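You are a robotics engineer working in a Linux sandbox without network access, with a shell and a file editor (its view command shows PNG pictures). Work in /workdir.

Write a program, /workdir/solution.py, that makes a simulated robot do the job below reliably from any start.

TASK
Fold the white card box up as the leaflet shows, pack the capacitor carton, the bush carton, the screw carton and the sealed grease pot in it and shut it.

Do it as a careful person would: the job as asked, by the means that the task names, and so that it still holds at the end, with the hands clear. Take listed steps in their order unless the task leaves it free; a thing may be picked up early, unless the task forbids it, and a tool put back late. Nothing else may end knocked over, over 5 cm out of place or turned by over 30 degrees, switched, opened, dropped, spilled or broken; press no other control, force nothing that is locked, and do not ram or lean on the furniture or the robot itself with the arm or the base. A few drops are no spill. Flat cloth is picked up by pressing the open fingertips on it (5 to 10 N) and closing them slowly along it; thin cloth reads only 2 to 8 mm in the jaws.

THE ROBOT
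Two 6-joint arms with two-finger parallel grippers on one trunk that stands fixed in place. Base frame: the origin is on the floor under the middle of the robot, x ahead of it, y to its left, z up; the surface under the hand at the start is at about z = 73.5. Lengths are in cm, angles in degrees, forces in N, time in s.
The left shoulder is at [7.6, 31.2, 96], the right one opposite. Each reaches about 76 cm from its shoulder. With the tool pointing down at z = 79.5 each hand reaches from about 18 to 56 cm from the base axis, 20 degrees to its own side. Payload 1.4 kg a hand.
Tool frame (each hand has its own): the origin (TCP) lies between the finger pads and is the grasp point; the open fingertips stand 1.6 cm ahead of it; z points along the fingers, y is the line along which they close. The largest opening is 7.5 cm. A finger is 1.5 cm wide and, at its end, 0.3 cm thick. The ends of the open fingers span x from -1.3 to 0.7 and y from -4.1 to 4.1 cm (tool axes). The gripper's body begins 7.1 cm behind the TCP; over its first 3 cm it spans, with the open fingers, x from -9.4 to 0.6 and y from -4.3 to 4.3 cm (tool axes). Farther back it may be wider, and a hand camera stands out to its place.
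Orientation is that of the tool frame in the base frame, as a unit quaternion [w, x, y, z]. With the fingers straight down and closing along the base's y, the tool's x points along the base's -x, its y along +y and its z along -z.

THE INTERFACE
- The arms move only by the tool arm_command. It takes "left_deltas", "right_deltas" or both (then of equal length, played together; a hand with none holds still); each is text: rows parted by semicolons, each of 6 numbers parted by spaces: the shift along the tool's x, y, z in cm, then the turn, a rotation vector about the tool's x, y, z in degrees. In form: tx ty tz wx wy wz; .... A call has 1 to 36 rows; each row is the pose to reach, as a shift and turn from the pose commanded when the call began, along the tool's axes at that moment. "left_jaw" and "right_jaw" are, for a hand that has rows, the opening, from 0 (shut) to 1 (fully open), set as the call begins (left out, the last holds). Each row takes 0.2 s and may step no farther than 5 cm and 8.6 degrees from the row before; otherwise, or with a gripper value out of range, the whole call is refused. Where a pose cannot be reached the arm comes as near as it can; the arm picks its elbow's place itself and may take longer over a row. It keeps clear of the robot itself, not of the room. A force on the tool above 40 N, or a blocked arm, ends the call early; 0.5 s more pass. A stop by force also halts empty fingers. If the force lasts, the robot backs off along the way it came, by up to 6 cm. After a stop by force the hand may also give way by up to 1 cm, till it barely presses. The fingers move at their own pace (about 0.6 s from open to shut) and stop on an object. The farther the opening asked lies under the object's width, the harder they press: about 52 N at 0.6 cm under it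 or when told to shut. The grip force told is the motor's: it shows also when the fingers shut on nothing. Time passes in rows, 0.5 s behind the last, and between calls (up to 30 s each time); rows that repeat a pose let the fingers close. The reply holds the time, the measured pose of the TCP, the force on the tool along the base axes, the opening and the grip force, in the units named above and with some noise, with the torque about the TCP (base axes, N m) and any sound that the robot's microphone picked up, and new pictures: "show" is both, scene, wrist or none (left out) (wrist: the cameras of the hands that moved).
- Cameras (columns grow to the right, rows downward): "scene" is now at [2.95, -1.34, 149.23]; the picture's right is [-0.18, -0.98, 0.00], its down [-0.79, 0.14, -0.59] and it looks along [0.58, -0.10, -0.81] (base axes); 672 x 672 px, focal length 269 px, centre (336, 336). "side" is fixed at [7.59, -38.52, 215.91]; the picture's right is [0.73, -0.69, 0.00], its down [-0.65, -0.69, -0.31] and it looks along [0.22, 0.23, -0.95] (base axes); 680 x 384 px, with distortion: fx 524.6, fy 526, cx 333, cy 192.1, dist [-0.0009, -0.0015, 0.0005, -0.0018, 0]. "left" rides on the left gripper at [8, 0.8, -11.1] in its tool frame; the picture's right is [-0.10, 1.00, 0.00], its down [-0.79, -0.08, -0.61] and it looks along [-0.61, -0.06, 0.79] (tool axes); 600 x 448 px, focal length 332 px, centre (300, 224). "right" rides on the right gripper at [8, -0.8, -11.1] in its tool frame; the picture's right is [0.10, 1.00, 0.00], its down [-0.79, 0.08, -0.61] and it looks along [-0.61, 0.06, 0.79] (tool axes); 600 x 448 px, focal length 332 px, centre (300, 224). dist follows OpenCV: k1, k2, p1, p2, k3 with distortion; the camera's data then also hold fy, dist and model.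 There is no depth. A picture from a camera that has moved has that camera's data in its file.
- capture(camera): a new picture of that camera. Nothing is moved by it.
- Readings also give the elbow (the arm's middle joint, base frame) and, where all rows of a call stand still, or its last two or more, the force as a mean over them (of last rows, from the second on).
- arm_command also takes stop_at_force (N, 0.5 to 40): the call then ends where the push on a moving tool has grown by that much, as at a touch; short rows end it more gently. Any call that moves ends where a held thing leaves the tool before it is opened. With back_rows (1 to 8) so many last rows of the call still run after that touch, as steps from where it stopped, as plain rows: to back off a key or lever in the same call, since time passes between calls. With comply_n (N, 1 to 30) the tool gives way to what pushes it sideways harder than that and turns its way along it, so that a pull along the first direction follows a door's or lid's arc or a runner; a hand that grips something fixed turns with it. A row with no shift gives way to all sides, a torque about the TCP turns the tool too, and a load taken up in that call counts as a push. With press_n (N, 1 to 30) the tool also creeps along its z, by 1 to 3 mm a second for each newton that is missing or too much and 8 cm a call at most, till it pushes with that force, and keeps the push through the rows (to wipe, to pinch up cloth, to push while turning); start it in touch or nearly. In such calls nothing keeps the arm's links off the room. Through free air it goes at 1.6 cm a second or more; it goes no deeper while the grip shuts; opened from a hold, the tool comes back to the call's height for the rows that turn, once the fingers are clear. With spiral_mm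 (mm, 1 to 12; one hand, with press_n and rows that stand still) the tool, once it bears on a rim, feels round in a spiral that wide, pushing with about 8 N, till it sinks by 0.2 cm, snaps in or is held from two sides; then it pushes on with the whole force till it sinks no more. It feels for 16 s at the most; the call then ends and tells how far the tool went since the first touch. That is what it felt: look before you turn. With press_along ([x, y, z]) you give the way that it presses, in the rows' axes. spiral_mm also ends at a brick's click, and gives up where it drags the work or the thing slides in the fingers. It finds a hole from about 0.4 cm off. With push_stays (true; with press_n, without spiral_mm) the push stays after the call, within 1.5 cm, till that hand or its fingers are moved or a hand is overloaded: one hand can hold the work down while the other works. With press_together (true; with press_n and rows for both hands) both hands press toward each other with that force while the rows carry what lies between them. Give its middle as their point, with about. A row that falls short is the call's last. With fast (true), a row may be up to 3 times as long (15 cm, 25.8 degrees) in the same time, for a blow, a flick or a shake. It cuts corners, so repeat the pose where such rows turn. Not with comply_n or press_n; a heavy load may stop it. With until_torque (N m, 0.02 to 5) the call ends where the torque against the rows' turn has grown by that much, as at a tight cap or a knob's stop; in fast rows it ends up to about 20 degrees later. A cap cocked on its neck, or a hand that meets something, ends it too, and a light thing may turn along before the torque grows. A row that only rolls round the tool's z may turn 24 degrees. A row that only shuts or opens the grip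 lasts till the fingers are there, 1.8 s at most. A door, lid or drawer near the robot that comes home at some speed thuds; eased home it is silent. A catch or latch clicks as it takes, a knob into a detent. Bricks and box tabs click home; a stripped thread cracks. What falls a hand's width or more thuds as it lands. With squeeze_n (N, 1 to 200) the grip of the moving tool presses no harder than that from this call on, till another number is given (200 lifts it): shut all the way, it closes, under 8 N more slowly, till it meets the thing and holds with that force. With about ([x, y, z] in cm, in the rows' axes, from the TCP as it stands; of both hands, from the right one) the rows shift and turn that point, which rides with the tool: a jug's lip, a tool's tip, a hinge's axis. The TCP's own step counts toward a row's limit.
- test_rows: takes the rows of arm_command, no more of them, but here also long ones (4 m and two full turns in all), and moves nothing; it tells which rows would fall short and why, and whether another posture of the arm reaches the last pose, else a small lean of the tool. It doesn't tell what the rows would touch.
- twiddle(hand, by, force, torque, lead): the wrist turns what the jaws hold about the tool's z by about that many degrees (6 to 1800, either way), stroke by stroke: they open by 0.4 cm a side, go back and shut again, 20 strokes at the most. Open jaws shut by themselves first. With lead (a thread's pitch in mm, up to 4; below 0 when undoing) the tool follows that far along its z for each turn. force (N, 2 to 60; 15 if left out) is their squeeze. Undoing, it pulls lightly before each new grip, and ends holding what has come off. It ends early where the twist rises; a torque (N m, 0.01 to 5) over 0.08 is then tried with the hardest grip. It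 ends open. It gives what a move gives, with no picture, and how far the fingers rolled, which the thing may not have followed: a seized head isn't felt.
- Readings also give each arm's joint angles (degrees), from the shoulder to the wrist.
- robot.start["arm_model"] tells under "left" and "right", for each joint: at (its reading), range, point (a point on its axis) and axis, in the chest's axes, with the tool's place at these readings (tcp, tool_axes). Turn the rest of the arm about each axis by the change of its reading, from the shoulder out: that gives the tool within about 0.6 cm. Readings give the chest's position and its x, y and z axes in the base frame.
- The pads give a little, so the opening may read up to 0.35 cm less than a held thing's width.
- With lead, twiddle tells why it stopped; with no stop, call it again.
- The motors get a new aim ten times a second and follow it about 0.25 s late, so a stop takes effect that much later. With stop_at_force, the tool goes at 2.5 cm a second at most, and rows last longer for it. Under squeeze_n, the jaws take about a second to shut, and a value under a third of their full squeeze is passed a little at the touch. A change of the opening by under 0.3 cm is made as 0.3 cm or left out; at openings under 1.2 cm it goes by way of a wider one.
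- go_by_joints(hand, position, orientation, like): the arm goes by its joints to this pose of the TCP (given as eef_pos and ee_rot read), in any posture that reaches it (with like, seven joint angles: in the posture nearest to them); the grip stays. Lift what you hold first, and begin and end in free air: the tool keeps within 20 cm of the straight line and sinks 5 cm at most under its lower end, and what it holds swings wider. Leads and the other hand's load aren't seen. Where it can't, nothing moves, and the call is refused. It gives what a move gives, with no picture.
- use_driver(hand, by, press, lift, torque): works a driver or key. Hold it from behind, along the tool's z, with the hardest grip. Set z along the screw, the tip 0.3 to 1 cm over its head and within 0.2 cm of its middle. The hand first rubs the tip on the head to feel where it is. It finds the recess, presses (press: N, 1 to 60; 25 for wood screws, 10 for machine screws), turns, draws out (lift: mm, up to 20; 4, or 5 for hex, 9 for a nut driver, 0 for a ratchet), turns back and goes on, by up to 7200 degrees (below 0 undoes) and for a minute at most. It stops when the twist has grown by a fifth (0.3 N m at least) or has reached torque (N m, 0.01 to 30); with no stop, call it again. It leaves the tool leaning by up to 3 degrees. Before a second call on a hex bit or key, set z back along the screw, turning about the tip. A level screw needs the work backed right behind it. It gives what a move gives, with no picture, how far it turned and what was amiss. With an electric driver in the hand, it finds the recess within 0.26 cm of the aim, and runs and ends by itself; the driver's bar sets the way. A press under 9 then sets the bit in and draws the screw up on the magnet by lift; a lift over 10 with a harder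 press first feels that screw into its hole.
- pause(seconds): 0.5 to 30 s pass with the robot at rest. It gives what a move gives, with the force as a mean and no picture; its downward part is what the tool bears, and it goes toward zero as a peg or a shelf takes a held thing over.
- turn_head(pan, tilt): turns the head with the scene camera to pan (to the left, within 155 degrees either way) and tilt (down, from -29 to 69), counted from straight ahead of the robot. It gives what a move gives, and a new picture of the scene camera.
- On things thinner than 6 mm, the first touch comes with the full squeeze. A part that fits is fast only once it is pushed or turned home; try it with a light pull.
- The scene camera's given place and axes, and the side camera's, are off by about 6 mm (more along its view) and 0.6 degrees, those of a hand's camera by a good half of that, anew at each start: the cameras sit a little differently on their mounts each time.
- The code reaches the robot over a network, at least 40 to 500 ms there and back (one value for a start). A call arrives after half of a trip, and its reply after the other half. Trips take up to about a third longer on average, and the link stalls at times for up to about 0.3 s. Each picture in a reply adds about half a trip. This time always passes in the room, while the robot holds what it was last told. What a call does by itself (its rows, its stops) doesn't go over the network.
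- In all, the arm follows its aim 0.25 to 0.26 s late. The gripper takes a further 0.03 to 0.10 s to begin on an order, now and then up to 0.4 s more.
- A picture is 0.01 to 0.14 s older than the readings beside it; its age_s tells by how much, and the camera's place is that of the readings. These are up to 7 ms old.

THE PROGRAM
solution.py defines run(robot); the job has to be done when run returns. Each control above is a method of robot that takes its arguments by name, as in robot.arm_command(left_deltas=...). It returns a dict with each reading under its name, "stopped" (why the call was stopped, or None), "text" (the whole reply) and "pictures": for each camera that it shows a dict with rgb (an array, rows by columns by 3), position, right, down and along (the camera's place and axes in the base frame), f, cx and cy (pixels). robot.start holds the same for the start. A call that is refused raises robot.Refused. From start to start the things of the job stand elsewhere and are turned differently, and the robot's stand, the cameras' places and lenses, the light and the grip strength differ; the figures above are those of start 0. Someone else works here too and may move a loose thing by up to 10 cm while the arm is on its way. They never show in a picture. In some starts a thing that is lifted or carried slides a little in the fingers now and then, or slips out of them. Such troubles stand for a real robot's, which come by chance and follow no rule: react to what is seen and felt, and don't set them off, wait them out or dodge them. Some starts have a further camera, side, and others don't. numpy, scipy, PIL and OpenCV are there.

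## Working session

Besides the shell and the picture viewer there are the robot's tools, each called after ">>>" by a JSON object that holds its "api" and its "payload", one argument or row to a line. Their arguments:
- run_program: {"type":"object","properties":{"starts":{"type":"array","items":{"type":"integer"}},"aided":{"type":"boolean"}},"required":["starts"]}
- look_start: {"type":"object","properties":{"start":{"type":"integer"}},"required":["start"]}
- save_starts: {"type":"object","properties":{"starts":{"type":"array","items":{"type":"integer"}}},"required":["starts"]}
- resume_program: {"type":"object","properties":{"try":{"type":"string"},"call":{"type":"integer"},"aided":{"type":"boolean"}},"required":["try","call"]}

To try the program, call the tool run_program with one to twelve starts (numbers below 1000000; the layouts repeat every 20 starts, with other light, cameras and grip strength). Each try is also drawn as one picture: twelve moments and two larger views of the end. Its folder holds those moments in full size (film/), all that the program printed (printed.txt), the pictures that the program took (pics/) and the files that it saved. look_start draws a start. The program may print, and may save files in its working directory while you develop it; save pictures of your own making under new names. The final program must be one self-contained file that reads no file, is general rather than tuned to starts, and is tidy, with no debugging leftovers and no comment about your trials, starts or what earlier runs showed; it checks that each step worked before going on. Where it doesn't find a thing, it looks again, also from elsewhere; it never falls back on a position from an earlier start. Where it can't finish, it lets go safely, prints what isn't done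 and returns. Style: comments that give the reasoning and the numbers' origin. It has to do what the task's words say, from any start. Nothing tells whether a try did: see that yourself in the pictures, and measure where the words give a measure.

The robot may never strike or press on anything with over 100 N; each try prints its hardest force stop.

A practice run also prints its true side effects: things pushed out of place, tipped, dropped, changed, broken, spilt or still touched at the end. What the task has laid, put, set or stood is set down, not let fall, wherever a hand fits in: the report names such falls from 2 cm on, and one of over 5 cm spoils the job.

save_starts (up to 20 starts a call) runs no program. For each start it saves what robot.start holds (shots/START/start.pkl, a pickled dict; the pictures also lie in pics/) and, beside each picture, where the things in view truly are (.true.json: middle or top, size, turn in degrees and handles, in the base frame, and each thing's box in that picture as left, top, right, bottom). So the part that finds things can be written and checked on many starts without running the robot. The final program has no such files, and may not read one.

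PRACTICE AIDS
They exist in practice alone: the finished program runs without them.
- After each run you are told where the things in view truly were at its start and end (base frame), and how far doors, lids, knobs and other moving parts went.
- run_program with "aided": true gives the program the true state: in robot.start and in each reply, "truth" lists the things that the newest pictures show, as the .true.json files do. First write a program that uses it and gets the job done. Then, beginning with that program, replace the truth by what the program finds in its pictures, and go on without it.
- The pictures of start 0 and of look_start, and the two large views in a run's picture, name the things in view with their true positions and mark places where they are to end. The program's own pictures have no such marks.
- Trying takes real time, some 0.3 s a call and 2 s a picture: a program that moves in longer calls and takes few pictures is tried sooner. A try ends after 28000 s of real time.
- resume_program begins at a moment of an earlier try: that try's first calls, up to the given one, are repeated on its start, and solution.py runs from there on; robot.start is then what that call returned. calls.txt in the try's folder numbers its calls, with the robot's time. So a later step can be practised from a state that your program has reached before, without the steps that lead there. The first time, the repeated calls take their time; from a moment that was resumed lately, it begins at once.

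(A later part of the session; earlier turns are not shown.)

```bash
cd /workdir && cat b.sh && wc -l src/* && cat src/a_head.py src/b_kin.py src/e_cell.py
```

```text
#!/bin/bash
cd /workdir; cat src/[a-y]_*.py src/z_dev.py "$@" > solution.py; python3 -m py_compile solution.py; cat src/[a-y]_*.py > lib2.py
   28 src/a_head.py
   50 src/b_kin.py
   38 src/c_model.py
  113 src/d_vis.py
   87 src/d_wroom.py
  214 src/e_cell.py
  152 src/f_place.py
  161 src/g_pinch.py
   88 src/h_ears.py
  141 src/i_front.py
  251 src/j_pack.py
  190 src/k_lid.py
   41 src/m_run.py
   72 src/z_dev.py
 1626 total
import re
import numpy as np, cv2
from scipy.spatial.transform import Rotation
TABLE = 73.5
def V(*a):
    return np.array(a, float)
X, Y, Z = np.eye(3)
def unit(v):
    return v / np.linalg.norm(v)
def turn(vector):
    """Matrix of a rotation vector in degrees."""
    return cv2.Rodrigues(np.radians(V(*vector)))[0]
def rot(axis, degrees):
    return turn(unit(axis) * degrees)
def turn_between(A, B):
    """Rotation vector in degrees, in A's axes, that takes A to B."""
    return np.degrees(Rotation.from_matrix(A.T @ B).as_rotvec())
def frame(z, x):
    z = unit(z); x = unit(x - z * (x @ z))
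    return np.column_stack([x, np.cross(z, x), z])
def cos(degrees):
    return np.cos(np.radians(degrees))
def sin(degrees):
    return np.sin(np.radians(degrees))
class Trouble(Exception):
    pass
class Slipped(Trouble):
    pass
HANDS = ('left', 'right')
SIDE = {'left': -1, 'right': 1}
TIP = V(.2, 0, 1.6)
WRIST = V(4.4, 0, 16.65) + TIP
# Sections through a finger, from the tip up: tool z, the flaring edge's x, thickness. The straight edge is at x = 0.7.
FINGER = [(1.6, -.4, .3), (-1.0, -3.4, .7), (-4.8, -9.4, 2.0), (-7.5, -9.4, 2.2)]
LIMITS = np.array([[-148, 173], [-88, 118], [20, 175], [-88, 88], [2, 178], [-118, 118]], float)
STIFFNESS = V(300, 280, 250, 17, 17, 13)
def arm(hand, tip, R):
    """Joint angles, joint axes and a point on each axis for a pose of the fingertips; out of reach, the elbow is straight."""
    side = SIDE[hand]; base = V(6, -30 * side, 96)
    wrist = tip - R @ WRIST
    ahead = unit((wrist - base) * (1, 1, 0)); across = np.cross(Z, ahead)
    z = R[:, 2]; link = unit(z - across * (z @ across))
    shoulder, fourth = base + 2 * ahead, wrist - 7.4 * link
    a, b = (fourth - shoulder) @ ahead, (fourth - shoulder)[2]
    c = (a * a + b * b - 26.4 ** 2 - 25.23 ** 2) / (2 * 26.4 * 25.23)
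    bend = np.degrees(np.arccos(np.clip(c, -1, 1)))
    q2 = np.degrees(np.arctan2(a, b) - np.arctan2(25.23 * sin(bend), 26.4 + 25.23 * c))
    q3 = bend + 13.77 - 100 * max(c - 1, 0)
    q4 = (np.degrees(np.arctan2(link @ ahead, link[2])) - q2 - q3 + 180) % 360 - 180
    q5 = 90 - side * np.degrees(np.arcsin(np.clip(z @ across, -1, 1)))
    fifth = np.cross(across, link)
    q6 = side * np.degrees(np.arctan2(np.cross(fifth, R[:, 0]) @ z, fifth @ R[:, 0]))
    q1 = side * np.degrees(np.arctan2(ahead[1], ahead[0]))
    elbow = shoulder + 26.4 * (ahead * sin(q2) + Z * cos(q2))
    return (V(q1, q2, q3, q4, q5, q6), np.array([Z, across, across, across, fifth, z]),
            np.array([base, shoulder, elbow, fourth, wrist, wrist]))
def bent(chain, tip, R, degrees):
    """The pose after each joint of the chain has turned by so many degrees."""
    for axis, point, d in list(zip(chain[1], chain[2], degrees))[::-1]:
        Q = turn(axis * d)
        tip, R = point + Q @ (tip - point), Q @ R
    return tip, R
def torques(chain, force, at):
    return (chain[1] * np.cross((at - chain[2]) / 100, force)).sum(1)
def margin(hand, tip, R):
    """Degrees to the nearest joint limit; the wrist also has to stay clear of the robot's mounting plate (x < 15)."""
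    chain = arm(hand, tip, R)
    return min((chain[0] - LIMITS[:, 0]).min(), (LIMITS[:, 1] - chain[0]).min(), (chain[2][5][0] - 24) * 4)
def rolled(hand, tip, z, roll):
    """Tool axes with z as given and the last joint at about roll."""
    R = frame(z, (V(6, -30 * SIDE[hand], 0) - tip) * (1, 1, 0))
    for _ in range(4):
        R = rot(z, (roll - arm(hand, tip, R)[0][5]) * SIDE[hand]) @ R
    return R
def eased(hand, tip, R):
    """The same axes, leant toward or away from the arm's base no more than it takes to bring them within reach."""
    across = np.cross(Z, (tip - V(6, -30 * SIDE[hand], 0)) * (1, 1, 0))
    return max((rot(across, lean) @ R for lean in sorted(range(-40, 41, 4), key=abs)), key=lambda Q: min(margin(hand, tip, Q), 6))
HINGES = NAMES[1:]
BOX, FOLDS = slice(0, 3), slice(3, 3 + len(HINGES))
JOINTS = {h: slice(FOLDS.stop + 9 * i, FOLDS.stop + 9 * i + 6) for i, h in enumerate(HANDS)}
MOUNT = {h: slice(JOINTS[h].stop, JOINTS[h].stop + 3) for h in HANDS}
OPEN = 7.5
CM_PER_N = .03
CORNER = V(.7, 0, 1.3) - TIP
class Pose:
    """Where the point between the fingertips is to be (box frame), and the force with which the hand is to push at a point."""
    def __init__(s, tip, R, push=V(0, 0, 0), at=None):
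        s.tip, s.R, s.push, s.at = tip, R, push, tip if at is None else at
class Cell:
    def __init__(s, robot):
        s.robot, s.last = robot, robot.start
        s.aim = {h: s.reading(h) for h in HANDS}
        s.x = np.zeros(MOUNT['right'].stop)
        spread = np.full(len(s.x), .05)
        for h in HANDS:
            spread[JOINTS[h]], spread[MOUNT[h]] = (.7, .7, 1, 2, 2, 2.5), .35
        s.P = np.diag(spread ** 2)
        s.shift = {h: np.zeros(3) for h in HANDS}
        s.calibrated = dict.fromkeys(HANDS, False)
        s.seen, s.clicks, s.laden, s.table = {}, 0, None, None
    def call(s, name, **arguments):
        try:
            reply = getattr(s.robot, name)(**arguments)
        except s.robot.Refused as refusal:
            raise Trouble('the robot refused a call: %s' % refusal)
        if 'left_eef_pos' in reply:
            s.last = reply
        s.clicks += sum(line.count('click') for line in reply['text'].split('\n') if line.startswith('heard'))
        return reply
    def reading(s, hand):
        w, x, y, z = s.last[hand + '_ee_rot']
        R = Rotation.from_quat([x, y, z, w]).as_matrix()
        return V(*s.last[hand + '_eef_pos']) + R @ TIP, R
    def box(s, x=None):
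        x = s.x if x is None else x
        return V(x[0], x[1], TABLE), rot(Z, x[2])
    def fold(s, name):
        return s.x[FOLDS][HINGES.index(name)]
    def spread(s, name):
        return np.sqrt(np.diag(s.P)[FOLDS][HINGES.index(name)])
    def expect(s, name, angle, spread):
        i = FOLDS.start + HINGES.index(name)
        s.x[i], s.P[i], s.P[:, i] = angle, 0, 0
        s.P[i, i] = spread ** 2
    def loosen(s, cm, degrees, folds=0):
        s.P[BOX, BOX] += np.diag(V(cm, cm, degrees) ** 2)
        s.P[FOLDS, FOLDS] += np.diag((folds * (abs(s.x[FOLDS]) > 3)) ** 2.)
    def pose(s, hand):
        """The hand's true pose in the box frame."""
        tip, R = s.reading(hand); o, B = s.box()
        tip, R = bent(arm(hand, tip, R), tip, R, s.x[JOINTS[hand]])
        return Pose(B.T @ (tip - o), B.T @ R)
    def gap(s, hand):
        return s.last[hand + '_opening']
    def force(s, hand):
        return s.box()[1].T @ V(*s.last[hand + '_ft_force'])
    def world(s, pose):
        o, B = s.box()
        return o + B @ pose.tip, B @ pose.R
    def local(s, tip, R):
        o, B = s.box()
        return Pose(B.T @ (tip - o), B.T @ R)
    def command(s, hand, pose):
        """What the readings have to be asked for, so that the hand stands at the pose and pushes as it says."""
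        o, B = s.box(); tip, R = s.world(pose)
        chain = arm(hand, tip, R)
        give = np.degrees(torques(chain, B @ pose.push, o + B @ pose.at) / STIFFNESS)
        return bent(chain, tip, R, give - s.x[JOINTS[hand]])
    def margin(s, hand, pose):
        return min(margin(hand, *s.world(pose)), margin(hand, *s.command(hand, pose)))
    def drive(s, hand, targets, step=3.0, swing=7.0, gap=None, holding=False, **options):
        """Straight moves through targets given as readings. Tells whether the hand went all the way."""
        rows = []; tip, R = s.aim[hand]
        for to_tip, to_R in targets:
            w = turn_between(R, to_R)
            n = int(max(np.linalg.norm(to_tip - tip) / step, np.linalg.norm(w) / swing)) + 1
            rows += [(tip + (to_tip - tip) * i / n, R @ turn(w * i / n)) for i in range(1, n + 1)]
            tip, R = to_tip, to_R
        if gap is not None:
            options[hand + '_jaw'] = float(np.clip(gap / OPEN, 0, 1))
        for first in range(0, len(rows), 36):
            tip, R = s.aim[hand]; part = rows[first:first + 36]
            options[hand + '_deltas'] = '; '.join(
                ' '.join('%.3f' % v for v in (*(R.T @ (t - Q @ TIP - tip) + TIP), *turn_between(R, Q))) for t, Q in part)
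            reply = s.call('arm_command', **options)
            s.aim[hand] = part[-1]
            if reply['stopped'] or 'out of reach' in reply['text']:
                if reply['stopped'] or np.linalg.norm(s.reading(hand)[0] - s.aim[hand][0]) > 4:
                    s.aim[hand] = s.reading(hand)
                lost = re.search(r'row (\d+).*left the tool', reply['stopped'] or '')
                if lost and not holding:
                    return s.drive(hand, rows[first + int(lost[1]) - 1:], 1.01 * step, 1.01 * swing, holding=True, **options)
                return False
        return True
    def move(s, hand, *poses, **options):
        return s.drive(hand, [s.command(hand, p) for p in poses], **options)
    def follow(s, hand, pose, push, gap=None, rows=2, load=1, **options):
        """One step against a springy load. The wrist gives by about 1 cm for 2.5 N, so the hand's lag tells the push for the next step."""
        s.move(hand, *[Pose(pose.tip, pose.R, push)] * rows, gap=gap, step=1, **options)
        return np.clip(push + 2 * load * (pose.tip - s.pose(hand).tip), -14, 14)
    def skyline(s, start, end):
        """How high the fingertips have to be to pass over the card. The open hand is 10 cm wide there and wider above."""
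        origin, B = s.box()
        points = card_points(s.angles()) @ B.T + origin
        aside = np.linalg.norm((points - np.linspace(start, end, 20)[:, None])[..., :2], axis=2).min(0)
        return (1.15 * (points[:, 2] - TABLE) + .6 - .8 * np.maximum(aside - 5, 0)).max()
    def travel(s, hand, pose, height=14, **options):
        """Up, across with the last joint kept within its range, and down."""
        (t0, R0), (t1, R1) = s.aim[hand], s.command(hand, pose)
        height = max(height, s.skyline(t0, t1))
        a, b = (V(t[0], t[1], max(t[2], TABLE + height)) for t in (t0, t1))
        roll0, roll1 = (arm(hand, t, R)[0][5] for t, R in (s.reading(hand), (t1, R1)))
        way = [(a, R0)]
        steps = int(max(np.linalg.norm(b - a) / 10, abs(roll1 - roll0) / 30)) + 1
        for f in np.arange(1, steps) / steps:
            t = a + (b - a) * f
            way.append((t, rolled(hand, t, unit(R0[:, 2] * (1 - f) + R1[:, 2] * f), roll0 + (roll1 - roll0) * f)))
        done = s.drive(hand, [(t, eased(hand, t, R)) for t, R in way + [(b, R1)]] + [(t1, R1)], **options)
        s.settle(hand)
        if options.get('holding') and s.gap(hand) < 1.2 or 'left the tool' in (s.last['stopped'] or ''):
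            raise Slipped('the %s hand has lost what it held' % hand)
        if not done and np.linalg.norm(s.reading(hand)[0] - t1) > 1.5:
            raise Trouble('the %s hand cannot get to where it is needed' % hand)
    def picture(s, camera):
        return Picture(s.call('capture', camera=camera)['pictures'][camera])
    def camera(s, name, pic):
        """A camera's true place and axes in the base frame."""
        if name not in HANDS:
            return pic.pos, pic.axes
        tip, R = s.reading(name); t, Q = s.world(s.pose(name))
        return t + Q @ (R.T @ (pic.pos - tip) + s.shift[name]), Q @ turn(s.x[MOUNT[name]]) @ R.T @ pic.axes
    def angles(s):
        return dict(zip(HINGES, s.x[FOLDS]))
    def settle(s, hand):
        """In free air the arm rests within 2 mm of its aim, so more than that is what a stop has left over."""
        (t0, R0), (t1, R1) = s.aim[hand], s.reading(hand)
        if np.linalg.norm(t1 - t0) > .3 or np.linalg.norm(turn_between(R0, R1)) > .9:
            s.aim[hand] = t1, R1
    def hide_fingers(s, hand, pic):
        tip, R = s.reading(hand); lens, axes = R.T @ (pic.pos - tip) + s.shift[hand], R.T @ pic.axes
        solids = [[(x, side * (s.gap(hand) / 2 + y), z) for z, flare, thick in pair for x in (flare, .7) for y in (0, thick)]
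                  for side in (-1, 1) for pair in zip(FINGER, FINGER[1:])]
        if s.laden == hand:
            solids.append([(x, y, z) for x in (-3.2, 3.2) for y in (-s.gap(hand) / 2, s.gap(hand) / 2) for z in (-.7, 2.7)])
        for solid in solids + [[(x, y, z) for x in (-9.4, .7) for y in (-6, 6) for z in (-6.8, -12)]]:
            pic.hide((np.array(solid) - TIP - lens) @ axes)
    def match(s, hand, pic, pressing=False):
        """Fits the card's edges in a picture of the hand's camera, starting from the present estimate."""
        tip, R = s.reading(hand); chain = arm(hand, tip, R)
        lens, axes = R.T @ (pic.pos - tip) + s.shift[hand], R.T @ pic.axes
        L = np.linalg.cholesky(s.P + 1e-9 * np.eye(len(s.x)))
        play = V(.3, 1, 1, 1.5, 1.5, 1) if pressing else V(.15, .15, .2, .3, .3, .3)
        def scene(z):
            x = s.x + L @ z[6:]; o, B = s.box(x)
            t, Q = bent(chain, tip, R, x[JOINTS[hand]] + play * z[:6])
            return B.T @ (t + Q @ lens - o), B.T @ Q @ turn(x[MOUNT[hand]]) @ axes, dict(zip(HINGES, x[FOLDS]))
        z, C, seen = fit(pic, scene, 6 + len(s.x))
        good, due = np.sum(list(seen.values()), 0)
        return dict(x=s.x + L @ z[6:], P=L @ C[6:, 6:] @ L.T, seen=seen, good=good, share=good / max(due, 55), view=scene(z))
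    def look(s, hand, fold=None, guesses=(), pic=None):
        """Updates the estimate from a picture. Where the edges aren't as expected, the card may have slid or a fold be elsewhere."""
        s.settle(hand)
        pic = pic or s.picture(hand)
        s.hide_fingers(hand, pic)
        shows = lambda m: fold is None or m['seen'][fold][0] >= max(8, .45 * m['seen'][fold][1])
        best = s.match(hand, pic); kept = s.x.copy(), s.P.copy()
        s.loosen(2.5, 6, 5)
        for guess in (None, None, *guesses):
            if best['share'] > .75 and shows(best):
                break
            if guess is not None:
                s.expect(fold, guess, 10)
            other = s.match(hand, pic)
            if other['good'] + 30 * shows(other) > 1.05 * best['good'] + 30 * shows(best):
                best = other
        found = best['share'] > .55
        s.x, s.P = (best['x'], best['P']) if found else kept
        s.seen = best['seen']; s.debug(pic, best['view'])
        return found and shows(best) and (fold is None or s.spread(fold) < 3.5)
    def upright(s, hand, tip, lean=V(0, 0, 0), roll=0):
        """The pose at a point with the last joint at roll, leaning so many degrees toward a level direction if it can."""
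        o, B = s.box(); at = o + B @ tip
        return Pose(tip, B.T @ eased(hand, at, rolled(hand, at, B @ turn(np.cross(Z, lean)) @ -Z, roll)))
    def measure(s, hand, fold, expected, guesses=range(0, 101, 20)):
        """Measures a fold after work on it: from where the hand is and, if that isn't clear, from two more places."""
        s.expect(fold, expected, 10); s.loosen(.5, 1.5)
        for roll in (None, 0, 50):
            if roll is not None:
                R, t = panel_poses(dict(zip(HINGES, s.x[FOLDS])))[fold]
                middle = R @ V(*PANELS[fold]['outline'].mean(0), 0) + t
                s.travel(hand, s.upright(hand, middle * (.8, 1, 0) + Z * 10, roll=roll), height=10, gap=OPEN)
                s.expect(fold, s.fold(fold), 10)
            if s.look(hand, fold, guesses):
                return True
        return False
    def debug(s, *a):
        pass
    def find_fingers(s, hand, pic):
        """Corrects the camera's place on the hand by where it sees the open fingertips."""
        tip, R = s.reading(hand); lens, axes = R.T @ (pic.pos - tip), R.T @ pic.axes
        corners = [CORNER + Y * side * (s.gap(hand) / 2 + .08) for side in (-1, 1)]
        pixels = [find_tip(pic, pic.pixels((c - lens) @ axes)) for c in corners]
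        if any(p is None for p in pixels):
            return False
        rays = [unit(axes @ V(*((p - pic.c) / pic.f), 1)) for p in pixels]
        across = [np.eye(3) - np.outer(r, r) for r in rays]
        shift = np.linalg.solve(sum(across) + .005 * np.eye(3), sum(A @ (c - lens) for A, c in zip(across, corners)))
        if np.linalg.norm(shift) > 1.5:
            return False
        s.shift[hand] = shift
        return True
```

```bash
cd /workdir && cat src/c_model.py src/d_vis.py src/d_wroom.py src/f_place.py
```

```text
T = 0.28
def mirrored(half):
    return half + [(-x, y) for x, y in half[::-1]]
def build_panels():
    P = {}
    def add(name, parent, pivot, axis, outline):
        pts = np.array(outline, float)
        if np.sum(pts[:, 0] * np.roll(pts[:, 1], -1) - pts[:, 1] * np.roll(pts[:, 0], -1)) < 0:
            pts = pts[::-1]
        P[name] = dict(parent=parent, pivot=V(*pivot, T / 2), axis=V(*axis, 0), outline=pts)
    add('floor', None, (0, 0), (1, 0), mirrored([(9.15, -8.65), (9.15, 8.65)]))
    add('front', 'floor', (0, -8.65), (-1, 0), mirrored([(9.15, -13.97), (9.15, -8.65)]))
    add('top', 'front', (0, -13.97), (-1, 0), mirrored([(8.8, -14.64), (8.8, -13.97)]))
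    add('inner', 'top', (0, -14.64), (-1, 0), mirrored([(3.3, -19.83), (3.5, -20.13), (6.5, -20.13), (6.7, -19.83), (8.8, -19.83), (8.8, -14.64)]))
    add('back', 'floor', (0, 8.65), (1, 0), mirrored([(9.15, 8.65), (9.15, 13.9)]))
    add('lid', 'back', (0, 13.9), (1, 0), mirrored([(8.75, 13.9), (8.75, 30.35)]))
    add('flap', 'lid', (0, 30.35), (1, 0), mirrored([(8.25, 30.35), (7.1, 34.8)]))
    for s, n in ((1, 'near'), (-1, 'far')):
        m = lambda pts: [(s * x, y) for x, y in pts]
        add(n, 'floor', (9.15 * s, 0), (0, -s), m([(9.15, -8.33), (14.5, -8.33), (14.5, 8.33), (9.15, 8.33)]))
        for e, k in ((-1, ' front'), (1, ' back')):
            add(n + k, n, (11.9 * s, 8.33 * e), (e, 0), m([(x, y * e) for x, y in [(9.45, 8.33), (14.3, 8.33), (14.3, 12.35), (13.3, 14.35), (9.45, 14.35)]]))
        add(n + ' wing', 'lid', (8.75 * s, 22), (0, -s), m([(8.75, 14.6), (9.5, 14.6), (11.2, 16.0), (12.25, 17.6), (13.25, 19.4), (13.25, 27.9), (8.75, 29.7)]))
    return P
PANELS = build_panels()
def panel_poses(angles):
    """The wall top is too narrow to be seen by itself, so the angle given for the inner wall is that of both creases together."""
    out = {}; angles = dict(angles, inner=angles['inner'] - angles['top'])
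    for n, p in PANELS.items():
        if p['parent'] is None:
            out[n] = (np.eye(3), np.zeros(3)); continue
        R0, t0 = out[p['parent']]; R = rot(p['axis'], angles[n])
        out[n] = (R0 @ R, t0 + R0 @ (p['pivot'] - R @ p['pivot']))
    return out
# crease point, direction in which the panel lies, panel length
CREASES = {'far': (V(-9.15, 0, T), -X, 5.35), 'near': (V(9.15, 0, T), X, 5.35),
           'far wing': (V(-8.75, 23.5, T), -X, 4.5), 'near wing': (V(8.75, 23.5, T), X, 4.5),
           'flap': (V(0, 30.35, T), Y, 4.45), 'inner': (V(1.5, -14.4, T), -Y, 5.43)}
NAMES = list(PANELS)
RANDOM = np.random.default_rng(0)
SLOTS = [np.array([(a, -8.2), (a, -7.72), (b, -7.72), (b, -8.2)]) for a, b in ((-6.7, -3.3), (3.3, 6.7))]
def panel_map():
    img = np.full((600, 320), -1, np.int16)
    for i, n in enumerate(NAMES):
        cv2.fillPoly(img, [np.round((PANELS[n]['outline'] + (16, 22)) * 160).astype(np.int32)], i, shift=4)
    return img
PANEL_MAP = panel_map()
def panel_at(xy):
    ij = np.round((np.clip(xy, -99, 99) + (16, 22)) * 10).astype(int)
    return PANEL_MAP[np.clip(ij[..., 1], 0, 599), np.clip(ij[..., 0], 0, 319)]
def cut_edges():
    rows = []
    for i, o in [(i, PANELS[n]['outline']) for i, n in enumerate(NAMES)] + [(0, s) for s in SLOTS]:
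        for a, b in zip(o, np.roll(o, -1, 0)):
            length = np.linalg.norm(b - a); d = (b - a) / length
            for t in np.arange(.25, length - .2, .35):
                if panel_at(a + d * t + .16 * V(d[1], -d[0])) < 0 or any(o is s for s in SLOTS):
                    rows.append((i, *(a + d * t), *d))
    rows = np.array(rows)
    return rows[:, 0].astype(int), rows[:, 1:3], rows[:, 3:5]
EDGE_PANEL, EDGE_XY, EDGE_DIR = cut_edges()
def stacked(angles):
    P = panel_poses(angles)
    return np.array([P[n][0] for n in NAMES]), np.array([P[n][1] for n in NAMES])
def first_hit(eye, dirs, Rs, ts):
    """first panel along each ray (box frame), or -1"""
    e = np.einsum('pji,pj->pi', Rs, eye - ts); d = np.einsum('pji,nj->pni', Rs, dirs)
    t = (np.where(e[:, 2] > T / 2, T, 0.0) - e[:, 2])[:, None] / np.where(abs(d[..., 2]) < 1e-6, 1e-6, d[..., 2])
    hit = (t > 0) & (panel_at(e[:, None, :2] + t[..., None] * d[..., :2]) == np.arange(len(Rs))[:, None])
    return np.where(hit.any(0), np.where(hit, t, np.inf).argmin(0), -1)
class Picture:
    def __init__(s, pic):
        s.rgb, s.f, s.c = pic['rgb'], pic['f'], V(pic['cx'] - .5, pic['cy'] - .5)
        s.pos = V(*pic['position'])
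        s.axes = Rotation.from_matrix(np.column_stack([pic['right'], pic['down'], pic['along']])).as_matrix()
        im = s.rgb.astype('f') + 4
        s.blue = cv2.GaussianBlur(im[..., 2], (0, 0), .7)
        im = cv2.GaussianBlur(im, (0, 0), 1.0)
        s.warm = np.log(im[..., 0] / im[..., 2])
        s.white = np.percentile(s.blue, 90)
        s.warm -= np.median(s.warm[s.blue >= s.white])
        s.free = np.ones(s.blue.shape, np.uint8)
    def hide(s, corners):
        """Leaves out the part of the picture that a solid with these corners (camera axes) covers, with 9 pixels to spare."""
        hull = cv2.convexHull(np.round(s.pixels(corners)).astype(np.int32))
        cv2.fillPoly(s.free, [hull], 0); cv2.polylines(s.free, [hull], True, 0, 18)
    def is_free(s, u):
        return cv2.remap(s.free, *np.moveaxis(np.atleast_2d(u).reshape(len(u), -1, 2).astype('f'), -1, 0), cv2.INTER_NEAREST).reshape(u.shape[:-1]) > 0
    def pixels(s, Q):
        return Q[..., :2] / np.maximum(Q[..., 2:], .5) * s.f + s.c
def edge_view(pos, axes, angles, sel=slice(None), side=None):
    """the cut edges' points in the camera's axes, on the face that the camera (box frame) sees"""
    Rs, ts = stacked(angles); k = EDGE_PANEL[sel]
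    if side is None: side = np.where(np.einsum('pj,pj->p', Rs[:, :, 2], pos - ts) > T / 2, T, 0.0)[k]
    return (np.einsum('nij,nj->ni', Rs[k], np.c_[EDGE_XY[sel], side]) + ts[k] - pos) @ axes, side, Rs, ts
def find_edges(pic, pos, axes, angles, reach):
    """for each edge point that should show: its pixel, its normal and up to three steps from white to dark along it"""
    Q, side, Rs, ts = edge_view(pos, axes, angles); k = EDGE_PANEL; u = pic.pixels(Q)
    shift = lambda d: pic.pixels(Q + np.einsum('nij,nj->ni', Rs[k], d) @ axes) - u
    t = shift(np.c_[.05 * EDGE_DIR, 0 * k]); spacing = np.linalg.norm(t, axis=1) * 7 + 1e-9
    n = t[:, ::-1] * (7, -7) / spacing[:, None]
    n *= np.sign((shift(np.c_[.05 * EDGE_DIR[:, ::-1] * (1, -1), 0 * k]) * n).sum(1))[:, None]
    band = (shift(np.c_[0 * k, 0 * k, T - 2 * side]) * n).sum(1)
    hits = lambda d: first_hit(pos, np.c_[(u + d * n - pic.c) / pic.f, np.ones(len(u))] @ axes.T, Rs, ts)
    beyond = hits(2)
    sel = np.flatnonzero((Q[:, 2] > 3) & pic.is_free(u + 3 * n) & pic.is_free(u - 3 * n) & (hits(-2.5) == k)
                         & ((beyond < 0) | (band > 1.8)))
    if len(sel) == 0: return None
    u, n = u[sel], n[sel]
    d = np.arange(-reach - 4, reach + 8.1, .5); G = (u[:, None] + n[:, None] * d[:, None]).astype('f')
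    L, C = (cv2.remap(I, G[..., 0], G[..., 1], cv2.INTER_LINEAR, borderValue=np.nan) for I in (pic.blue, pic.warm))
    at = lambda A, px: A[:, 8 + int(2 * px):len(d) - 16 + int(2 * px)]
    a, b, c = (np.nan_to_num(at(L, px - 1) - at(L, px + 1)) for px in (-.5, 0, .5))
    inside = at(L, -3)
    ok = (b >= a) & (b > c) & (b > .1 * inside) & (inside > .25 * pic.white) & (at(C, -4) < .25) & at(pic.is_free(G), 0) \
        & ((at(C, 2) - at(C, -4) > .08) | (at(L, 2) < .6 * inside))
    rank = np.argsort(np.where(ok, -b / np.nan_to_num(inside, nan=1) / (1 + (d[8:-16] / reach) ** 2), 1), 1)[:, :3]
    step = np.where(ok, d[8:-16] + .25 * (a - c) / np.minimum(a - 2 * b + c, -1e-6), 1e4)
    return sel, side[sel], u, n, np.take_along_axis(step, rank, 1), np.minimum(spacing[sel] / 4, 1)
def fit(pic, scene, count, reaches=(40, 12, 4)):
    """scene(x) gives the camera's place and axes in the box frame and the folds, for count unknowns x of unit spread"""
    x = np.zeros(count)
    for reach in reaches:
        found = find_edges(pic, *scene(x), reach)
        if found is None: return x, np.eye(count), {name: (0, 0) for name in NAMES}
        sel, side, u, n, steps, weight = found
        J = np.array([((pic.pixels(edge_view(*scene(x + e), sel, side)[0]) - u) * n).sum(1) * 100 for e in np.eye(count) * .01]).T
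        tries = 60 if reach > 20 else 12 if reach > 5 else 1
        D = RANDOM.normal(size=(tries, count)) * min(1, reach / 40); D[0] = 0
        for scale in np.geomspace(max(reach / 4, 1), max(reach / 20, .8), 10):
            e = steps - (D @ J.T)[..., None]
            e = np.take_along_axis(e, abs(e).argmin(2)[..., None], 2)[..., 0]
            w = .25 * weight / (1 + (e / scale) ** 2) ** 2 / scale ** 2
            H = np.einsum('tn,ni,nj->tij', w, J, J, optimize=True) + np.eye(count)
            score = (.125 * weight / (1 + (e / scale) ** 2)).sum(1) * 2 - ((x + D) ** 2).sum(1) / 2
            D += np.linalg.solve(H, ((w * e) @ J - x - D)[..., None])[..., 0]
        best = score.argmax(); x = x + D[best]
    good = abs(e[best]) < 1.5; k = EDGE_PANEL[sel]
    return x, np.linalg.inv(H[best]), {name: (int((good & (k == i)).sum()), int((k == i).sum())) for i, name in enumerate(NAMES)}
def find_tip(pic, guess):
    """the topmost point of a dark finger against white card"""
    u0, v0 = np.round(guess).astype(int)
    g = cv2.resize(pic.rgb[v0 - 26:v0 + 26, u0 - 26:u0 + 26, 0].astype('f'), None, fx=4, fy=4, interpolation=cv2.INTER_CUBIC)
    dark, light = np.percentile(g[-24:], 8), np.percentile(g, 80)
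    if light < dark + 30: return None
    n, lab, st, _ = cv2.connectedComponentsWithStats((g < min(dark + .4 * (light - dark), 2 * dark + 10)).astype(np.uint8))
    best = [i for i in range(1, n) if st[i, 1] > 4 and st[i, 1] + st[i, 3] == len(g) and st[i, 4] > 600]
    if len(best) != 1: return None
    m = lab == best[0]; top = np.argmax(m.sum(1) >= 8); cols = np.flatnonzero(m[top + 5])
    if len(cols) > 40: return None
    return V(u0 - 26 + (cols.mean() + .5) / 4 - .5, v0 - 26 + top / 4 - .5)


# ---------------------------------------------------------------------------------------------------------------------
# The table from above
# ---------------------------------------------------------------------------------------------------------------------

ROUND = np.array([(cos(a), sin(a)) for a in np.arange(0, 360, 15)])
GRID = .5                                                   # cm per cell of the map
GRID_XY = np.stack(np.meshgrid(np.arange(10, 90, GRID), np.arange(-80, 55, GRID), indexing='ij'), -1)


def disc(cm):
    return cv2.getStructuringElement(cv2.MORPH_ELLIPSE, (2 * int(cm / GRID) + 1,) * 2)


def panel_corners(angles):
    """Each panel's outline in the box frame."""
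    return [np.c_[PANELS[n]['outline'], [0] * len(PANELS[n]['outline'])] @ R.T + t for n, (R, t) in panel_poses(angles).items()]


def card_points(angles):
    """The corners of all panels and the middles of their sides, in the box frame."""
    return np.vstack([part for corners in panel_corners(angles) for part in (corners, (corners + np.roll(corners, 1, 0)) / 2)])


class TableMap:
    """The head camera's picture laid on the table's plane: where the card lies, what stands round it, where the table ends."""

    def __init__(self, pic):
        self.eye = pic.pos
        u = pic.pixels((np.dstack([GRID_XY, np.full(GRID_XY.shape[:2], TABLE)]) - pic.pos) @ pic.axes).astype('f')
        self.green, blue, self.warm = (cv2.remap(layer, u[..., 0], u[..., 1], cv2.INTER_LINEAR)
                                       for layer in (pic.rgb[..., 1].astype('f'), pic.blue, pic.warm))
        self.white = ((self.warm < .22) & (blue > .3 * pic.white)).astype('f')

    def shadow(self, corners, box):
        """The cells that the card hides from the camera, in a square of 80 cm round its middle."""
        mask = np.zeros((161, 161), np.uint8)
        origin = V(*box[:2], TABLE)
        for points in corners:
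            rays = points @ rot(Z, box[2]).T + origin - self.eye
            flat = self.eye + rays * ((TABLE - self.eye[2]) / rays[:, 2:]) - origin
            cv2.fillPoly(mask, [np.round(16 * (flat[:, 1::-1] / GRID + 80)).astype(np.int32)], 1, shift=4)
        return mask

    def find_card(self, angles, yaws):
        """The pose (x, y, yaw) at which the card's shape is most white inside and least white just outside, and that contrast."""
        corners = panel_corners(angles)
        box = V(42, -15, 0)
        for _ in range(2):
            found = []
            for yaw in yaws:
                inside = self.shadow(corners, V(*box[:2], yaw))
                ring = cv2.dilate(inside, disc(2.5)) - inside
                score = cv2.filter2D(self.white, -1, inside / inside.sum() - ring / ring.sum(), borderType=cv2.BORDER_REPLICATE)
                found.append((score.max(), *GRID_XY.reshape(-1, 2)[score.argmax()], yaw))
            contrast, *box = max(found)
            yaws = box[2] + np.arange(-5, 6)
        return V(*box), contrast

    def find_room(self, angles, box):
        """Maps what is in the way. The leaflet and the board are both much lighter than the table."""
        i, j = np.round((box[:2] - GRID_XY[0, 0]) / GRID).astype(int)
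        card = np.pad(np.zeros(self.white.shape, np.uint8), 80)
        card[i:i + 161, j:j + 161] = self.shadow(panel_corners(angles), box)
        card = card[80:-80, 80:-80]
        covered = cv2.dilate(card, disc(1.5)) > 0
        wood = np.median(self.green[(cv2.dilate(card, disc(8)) > 0) & ~covered & (self.warm > .3)])
        light = ((self.green > wood + .42 * (np.median(self.green[card > 0]) - wood)) & ~covered).astype(np.uint8)
        self.edge = self.front_edge((self.green < .6 * wood) | (self.warm < .2), covered | (light > 0), box[0])
        light[GRID_XY[..., 0] < self.edge - 2] = 0
        light = cv2.morphologyEx(cv2.morphologyEx(light, cv2.MORPH_CLOSE, disc(1)), cv2.MORPH_OPEN, disc(1.5))
        self.clearance = GRID * cv2.distanceTransform(1 - light, cv2.DIST_L2, 5)

    def front_edge(self, dark, hidden, limit):
        """The x at which the wood ends, at the dark gap under the top or at the robot's own mount. The robot stands square
        to the table. The camera also sees the top's front face, which looks like up to 3 cm more of it."""
        columns = abs(GRID_XY[0, :, 1] + 15) < 40
        for row in range(int((limit - GRID_XY[0, 0, 0]) / GRID), 0, -1):
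            seen = columns & ~hidden[row]
            if dark[row, seen].sum() > .6 * max(seen.sum(), 20):
                return GRID_XY[row, 0, 0] + 3
        return GRID_XY[0, 0, 0]

    def room_at(self, xy):
        ij = np.clip(np.round((xy - GRID_XY[0, 0]) / GRID).astype(int), 0, V(*self.clearance.shape).astype(int) - 1)
        return self.clearance[ij[..., 0], ij[..., 1]]
def park(cell, hand):
    """Takes a hand out of the other's way and out of the head camera's view of the table."""
    origin, B = cell.box()
    tip = V(28, -48 * SIDE[hand], TABLE + 24)
    if np.linalg.norm(cell.reading(hand)[0] - tip) > 8:
        cell.travel(hand, cell.upright(hand, B.T @ (tip - origin)), height=20)
def survey(cell):
    """Finds the card, as it is folded now, and what stands round it."""
    for hand in HANDS:
        park(cell, hand)
    yaws = cell.x[2] + np.arange(-80, 81, 5) if cell.table else np.arange(0, 360, 5)
    views = []
    for pan, tilt in ((-10, 60), (-25, 52), (8, 68)):
        table = TableMap(Picture(cell.call('turn_head', pan=pan, tilt=tilt)['pictures']['scene']))
        views.append((*table.find_card(cell.angles(), yaws), table))
        if views[-1][1] > .7:
            break
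    box, contrast, table = max(views, key=lambda view: view[1])
    if contrast < .45:
        raise Trouble('the box is nowhere to be seen')
    table.find_room(cell.angles(), box)
    print(cell.n, 'survey', box, contrast, 'edge', table.edge) #D
    cell.table, cell.x[BOX] = table, box
    cell.P[BOX], cell.P[:, BOX] = 0, 0
    cell.loosen(1.2, 2)
def approach(cell, hand, pose, **options):
    """Goes to pose(), which lies in free air, and checks from there that the box is where it is thought to be.
    If too little of it shows from there, a look from higher up has to do."""
    checked = False
    for attempt in range(4):
        cell.travel(hand, pose(), **options)
        before = cell.pose(hand).tip
        cell.loosen(.25, .7)
        if not cell.look(hand) and not checked:
            print(cell.n, 'approach: look failed', cell.state()) #D
            relocate(cell, hand)
            checked = True
        elif np.linalg.norm(cell.pose(hand).tip - before) < 1.5:
            return
    raise Trouble('the box is not where the cameras expect it')
def relocate(cell, hand):
    """Looks at the box from higher up and, if it has been moved far, searches the table for it."""
    park(cell, 'left' if hand == 'right' else 'right')
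    cell.loosen(1.5, 4)
    for attempt in range(3):
        cell.travel(hand, cell.upright(hand, V(3, 0, 14), roll=(0, 0, 45)[attempt]))
        if cell.look(hand):
            return
        if attempt == 0:
            survey(cell)
    raise Trouble('the box does not look as it should')
def let_go(cell):
    """Takes the load off both hands, opens them a little and draws them out along the fingers."""
    for hand in HANDS:
        tip, R = cell.reading(hand)
        if tip[2] < TABLE + 20:
            cell.drive(hand, [(tip, R)] * 3 + [(tip - 6 * R[:, 2], R)], gap=cell.gap(hand) + 2, step=1.5, squeeze_n=30)
            cell.settle(hand)
def calibrate(cell, hand):
    """Finds the hand camera's place from the fingertips, seen against the white card, and then the arm's errors."""
    for attempt, roll in enumerate((0, 40, -40, 20)):
        if cell.calibrated[hand]:
            return
        cell.travel(hand, cell.upright(hand, V(4, 2 if hand == 'right' else -6, 10 - attempt), roll=roll), gap=OPEN)
        pic = cell.picture(hand)
        found = cell.calibrated[hand] = cell.find_fingers(hand, pic)
        if not cell.look(hand, pic=pic):
            relocate(cell, hand)
        print(cell.n, 'cal', hand, found, cell.shift[hand], cell.x[JOINTS[hand]], cell.state()) #D
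def press(cell, hand, pose, force):
    """Lowers the fingertips on the card. The height is known to 2 mm only, so the sink is set by the force that is read."""
    cell.move(hand, Pose(pose.tip, pose.R, -Z * 4), Pose(pose.tip, pose.R, -Z * (force - 5)), step=.6)
    for _ in range(4):
        error = force - cell.force(hand)[2]
        if abs(error) < 4:
            break
        pose = Pose(pose.tip - Z * np.clip(error * CM_PER_N, -.4, .4), pose.R)
        cell.move(hand, Pose(pose.tip, pose.R, -Z * (force - 5)))
    return pose
def drag(cell, goal, hand='right'):
    """Slides the flat card under the fingertips, without turning it."""
    pose = cell.upright(hand, Z * T)
    cell.travel(hand, Pose(pose.tip + 2 * Z, pose.R), height=10, gap=0)
    pose = press(cell, hand, pose, 14)
    start, at = cell.x[BOX].copy(), cell.pose(hand).tip
    way = cell.box()[1].T @ V(*(goal - start)[:2], 0); push = unit(way) * 3
    for f in np.r_[np.linspace(0, 1, int(np.linalg.norm(way) / 4) + 2)[1:], 1, 1]:
        tip = V(*(at + f * way)[:2], pose.tip[2])
        push = cell.follow(hand, Pose(tip, pose.R), V(*push[:2], -9), load=.6)
        pose = Pose(tip - Z * np.clip((14 - cell.force(hand)[2]) * .02, -.3, .3), pose.R)
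        if f == 1 and np.linalg.norm((cell.pose(hand).tip - at - way)[:2]) < .6:
            break
    end = cell.pose(hand).tip
    cell.move(hand, Pose(V(*end[:2], pose.tip[2]), pose.R, -Z * 6), Pose(end + 3 * Z, pose.R), step=1)
    cell.x[:2] += (cell.box()[1] @ (end - at))[:2]
    cell.loosen(1, 4)
def wall_grip(cell, hand, wall, height=0, angle=None):
    """The poses in which a hand can take a standing side wall by the middle of its edge, the fingertips 3.2 cm from its crease."""
    crease, out, _ = CREASES[wall]; axis = np.cross(out, Z); angle = angle or cell.fold(wall)
    up = rot(axis, angle) @ out
    return [Pose(crease - Z * T / 2 + up * (3.2 + height), frame(-up + slant * axis, side * axis)) for side in (1, -1) for slant in (0, -.3, .3)]
def carry(cell, goal, hand='right'):
    """Takes a standing side wall and slides the card by it."""
    start = cell.x[BOX].copy(); error = goal - start; error[2] = (error[2] + 180) % 360 - 180
    def room(option):
        rooms = []
        for cell.x[BOX] in (start + error, start):
            rooms.append(cell.margin(hand, wall_grip(cell, hand, option[0])[option[1]]))
        return min(*rooms, 15) - 3 * (option[1] % 3 > 0)
    wall, k = max([(w, k) for w in ('far', 'near') if cell.fold(w) > 55 for k in range(6)], key=room)
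    approach(cell, hand, lambda: wall_grip(cell, hand, wall, 4.5)[k], height=9, gap=4, squeeze_n=20)
    start = cell.x[BOX].copy(); error = goal - start; error[2] = (error[2] + 180) % 360 - 180
    grip = wall_grip(cell, hand, wall)[k]
    cell.move(hand, grip, step=1.5)
    cell.move(hand, *[grip] * 4, gap=0)
    print(cell.n, 'carry', wall, k, cell.gap(hand), cell.force(hand)) #D
    way = []
    for f, lift in ((0, .5), (.5, .5), (1, .5), (1, 0)):
        cell.x[BOX] = start + f * error
        way.append(cell.command(hand, Pose(grip.tip + Z * lift, grip.R)))
    cell.drive(hand, way, step=1.5, swing=4)
    cell.move(hand, *[grip] * 4, wall_grip(cell, hand, wall, 4.5)[k], gap=3, step=1.5)
    cell.loosen(.5, 1.5); cell.expect(wall, cell.fold(wall), 3)
def free_spot(cell, wish, work, borne):
    """The pose nearest to the wish at which the card and the points where the fingers will work are 2 cm clear of the board
    and the leaflet, and at which the table bears the floor panel and the points where they will press."""
    points = np.vstack([card_points(cell.angles())[:, :2], *work])
    borne = np.vstack([(6.5, -5), (6.5, 5), *borne])
    xy = np.stack(np.meshgrid(np.arange(-12, 8, .5), np.arange(-10, 8, .5)), -1).reshape(-1, 2)
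    spots = []
    for turned in range(-15, 16, 3) if is_standing(cell) else [0]:
        B = rot(Z, wish[2] + turned)[:2, :2]
        at = wish[:2] + xy[:, None]
        cramped = np.maximum(2 - cell.table.room_at(at + points @ B.T), 0)
        overhang = np.maximum(cell.table.edge - (at + borne @ B.T)[..., 0].min(1), 0)
        cost = (xy ** 2) @ (1, .5) + (turned / 3) ** 2 + 20 * cramped.max(1) + 10 * (cramped == 2).sum(1) + 30 * overhang ** 2
        spots.append((cost.min(), *(wish + (*xy[cost.argmin()], turned))))
    return V(*min(spots)[1:])
def is_standing(cell):
    return max(cell.fold('far'), cell.fold('near')) > 55
def place(cell, wish, work=(), borne=(), slack=1):
    """Brings the card to where the arms can do the next steps."""
    for attempt in range(3):
        if not is_standing(cell):
            wish = V(*wish[:2], cell.x[2])
        goal = free_spot(cell, wish, work, borne)
        goal[2] = cell.x[2] + (goal[2] - cell.x[2] + 180) % 360 - 180
        print(cell.n, 'place', goal, 'off', goal - cell.x[BOX]) #D
        if np.all(abs(goal - cell.x[BOX]) < V(1, 1.5, 3) * (slack + attempt)):
            return
        (carry if is_standing(cell) else drag)(cell, goal)
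        approach(cell, 'right', lambda: cell.upright('right', V(4, 2, 12)), height=10, gap=OPEN)
```

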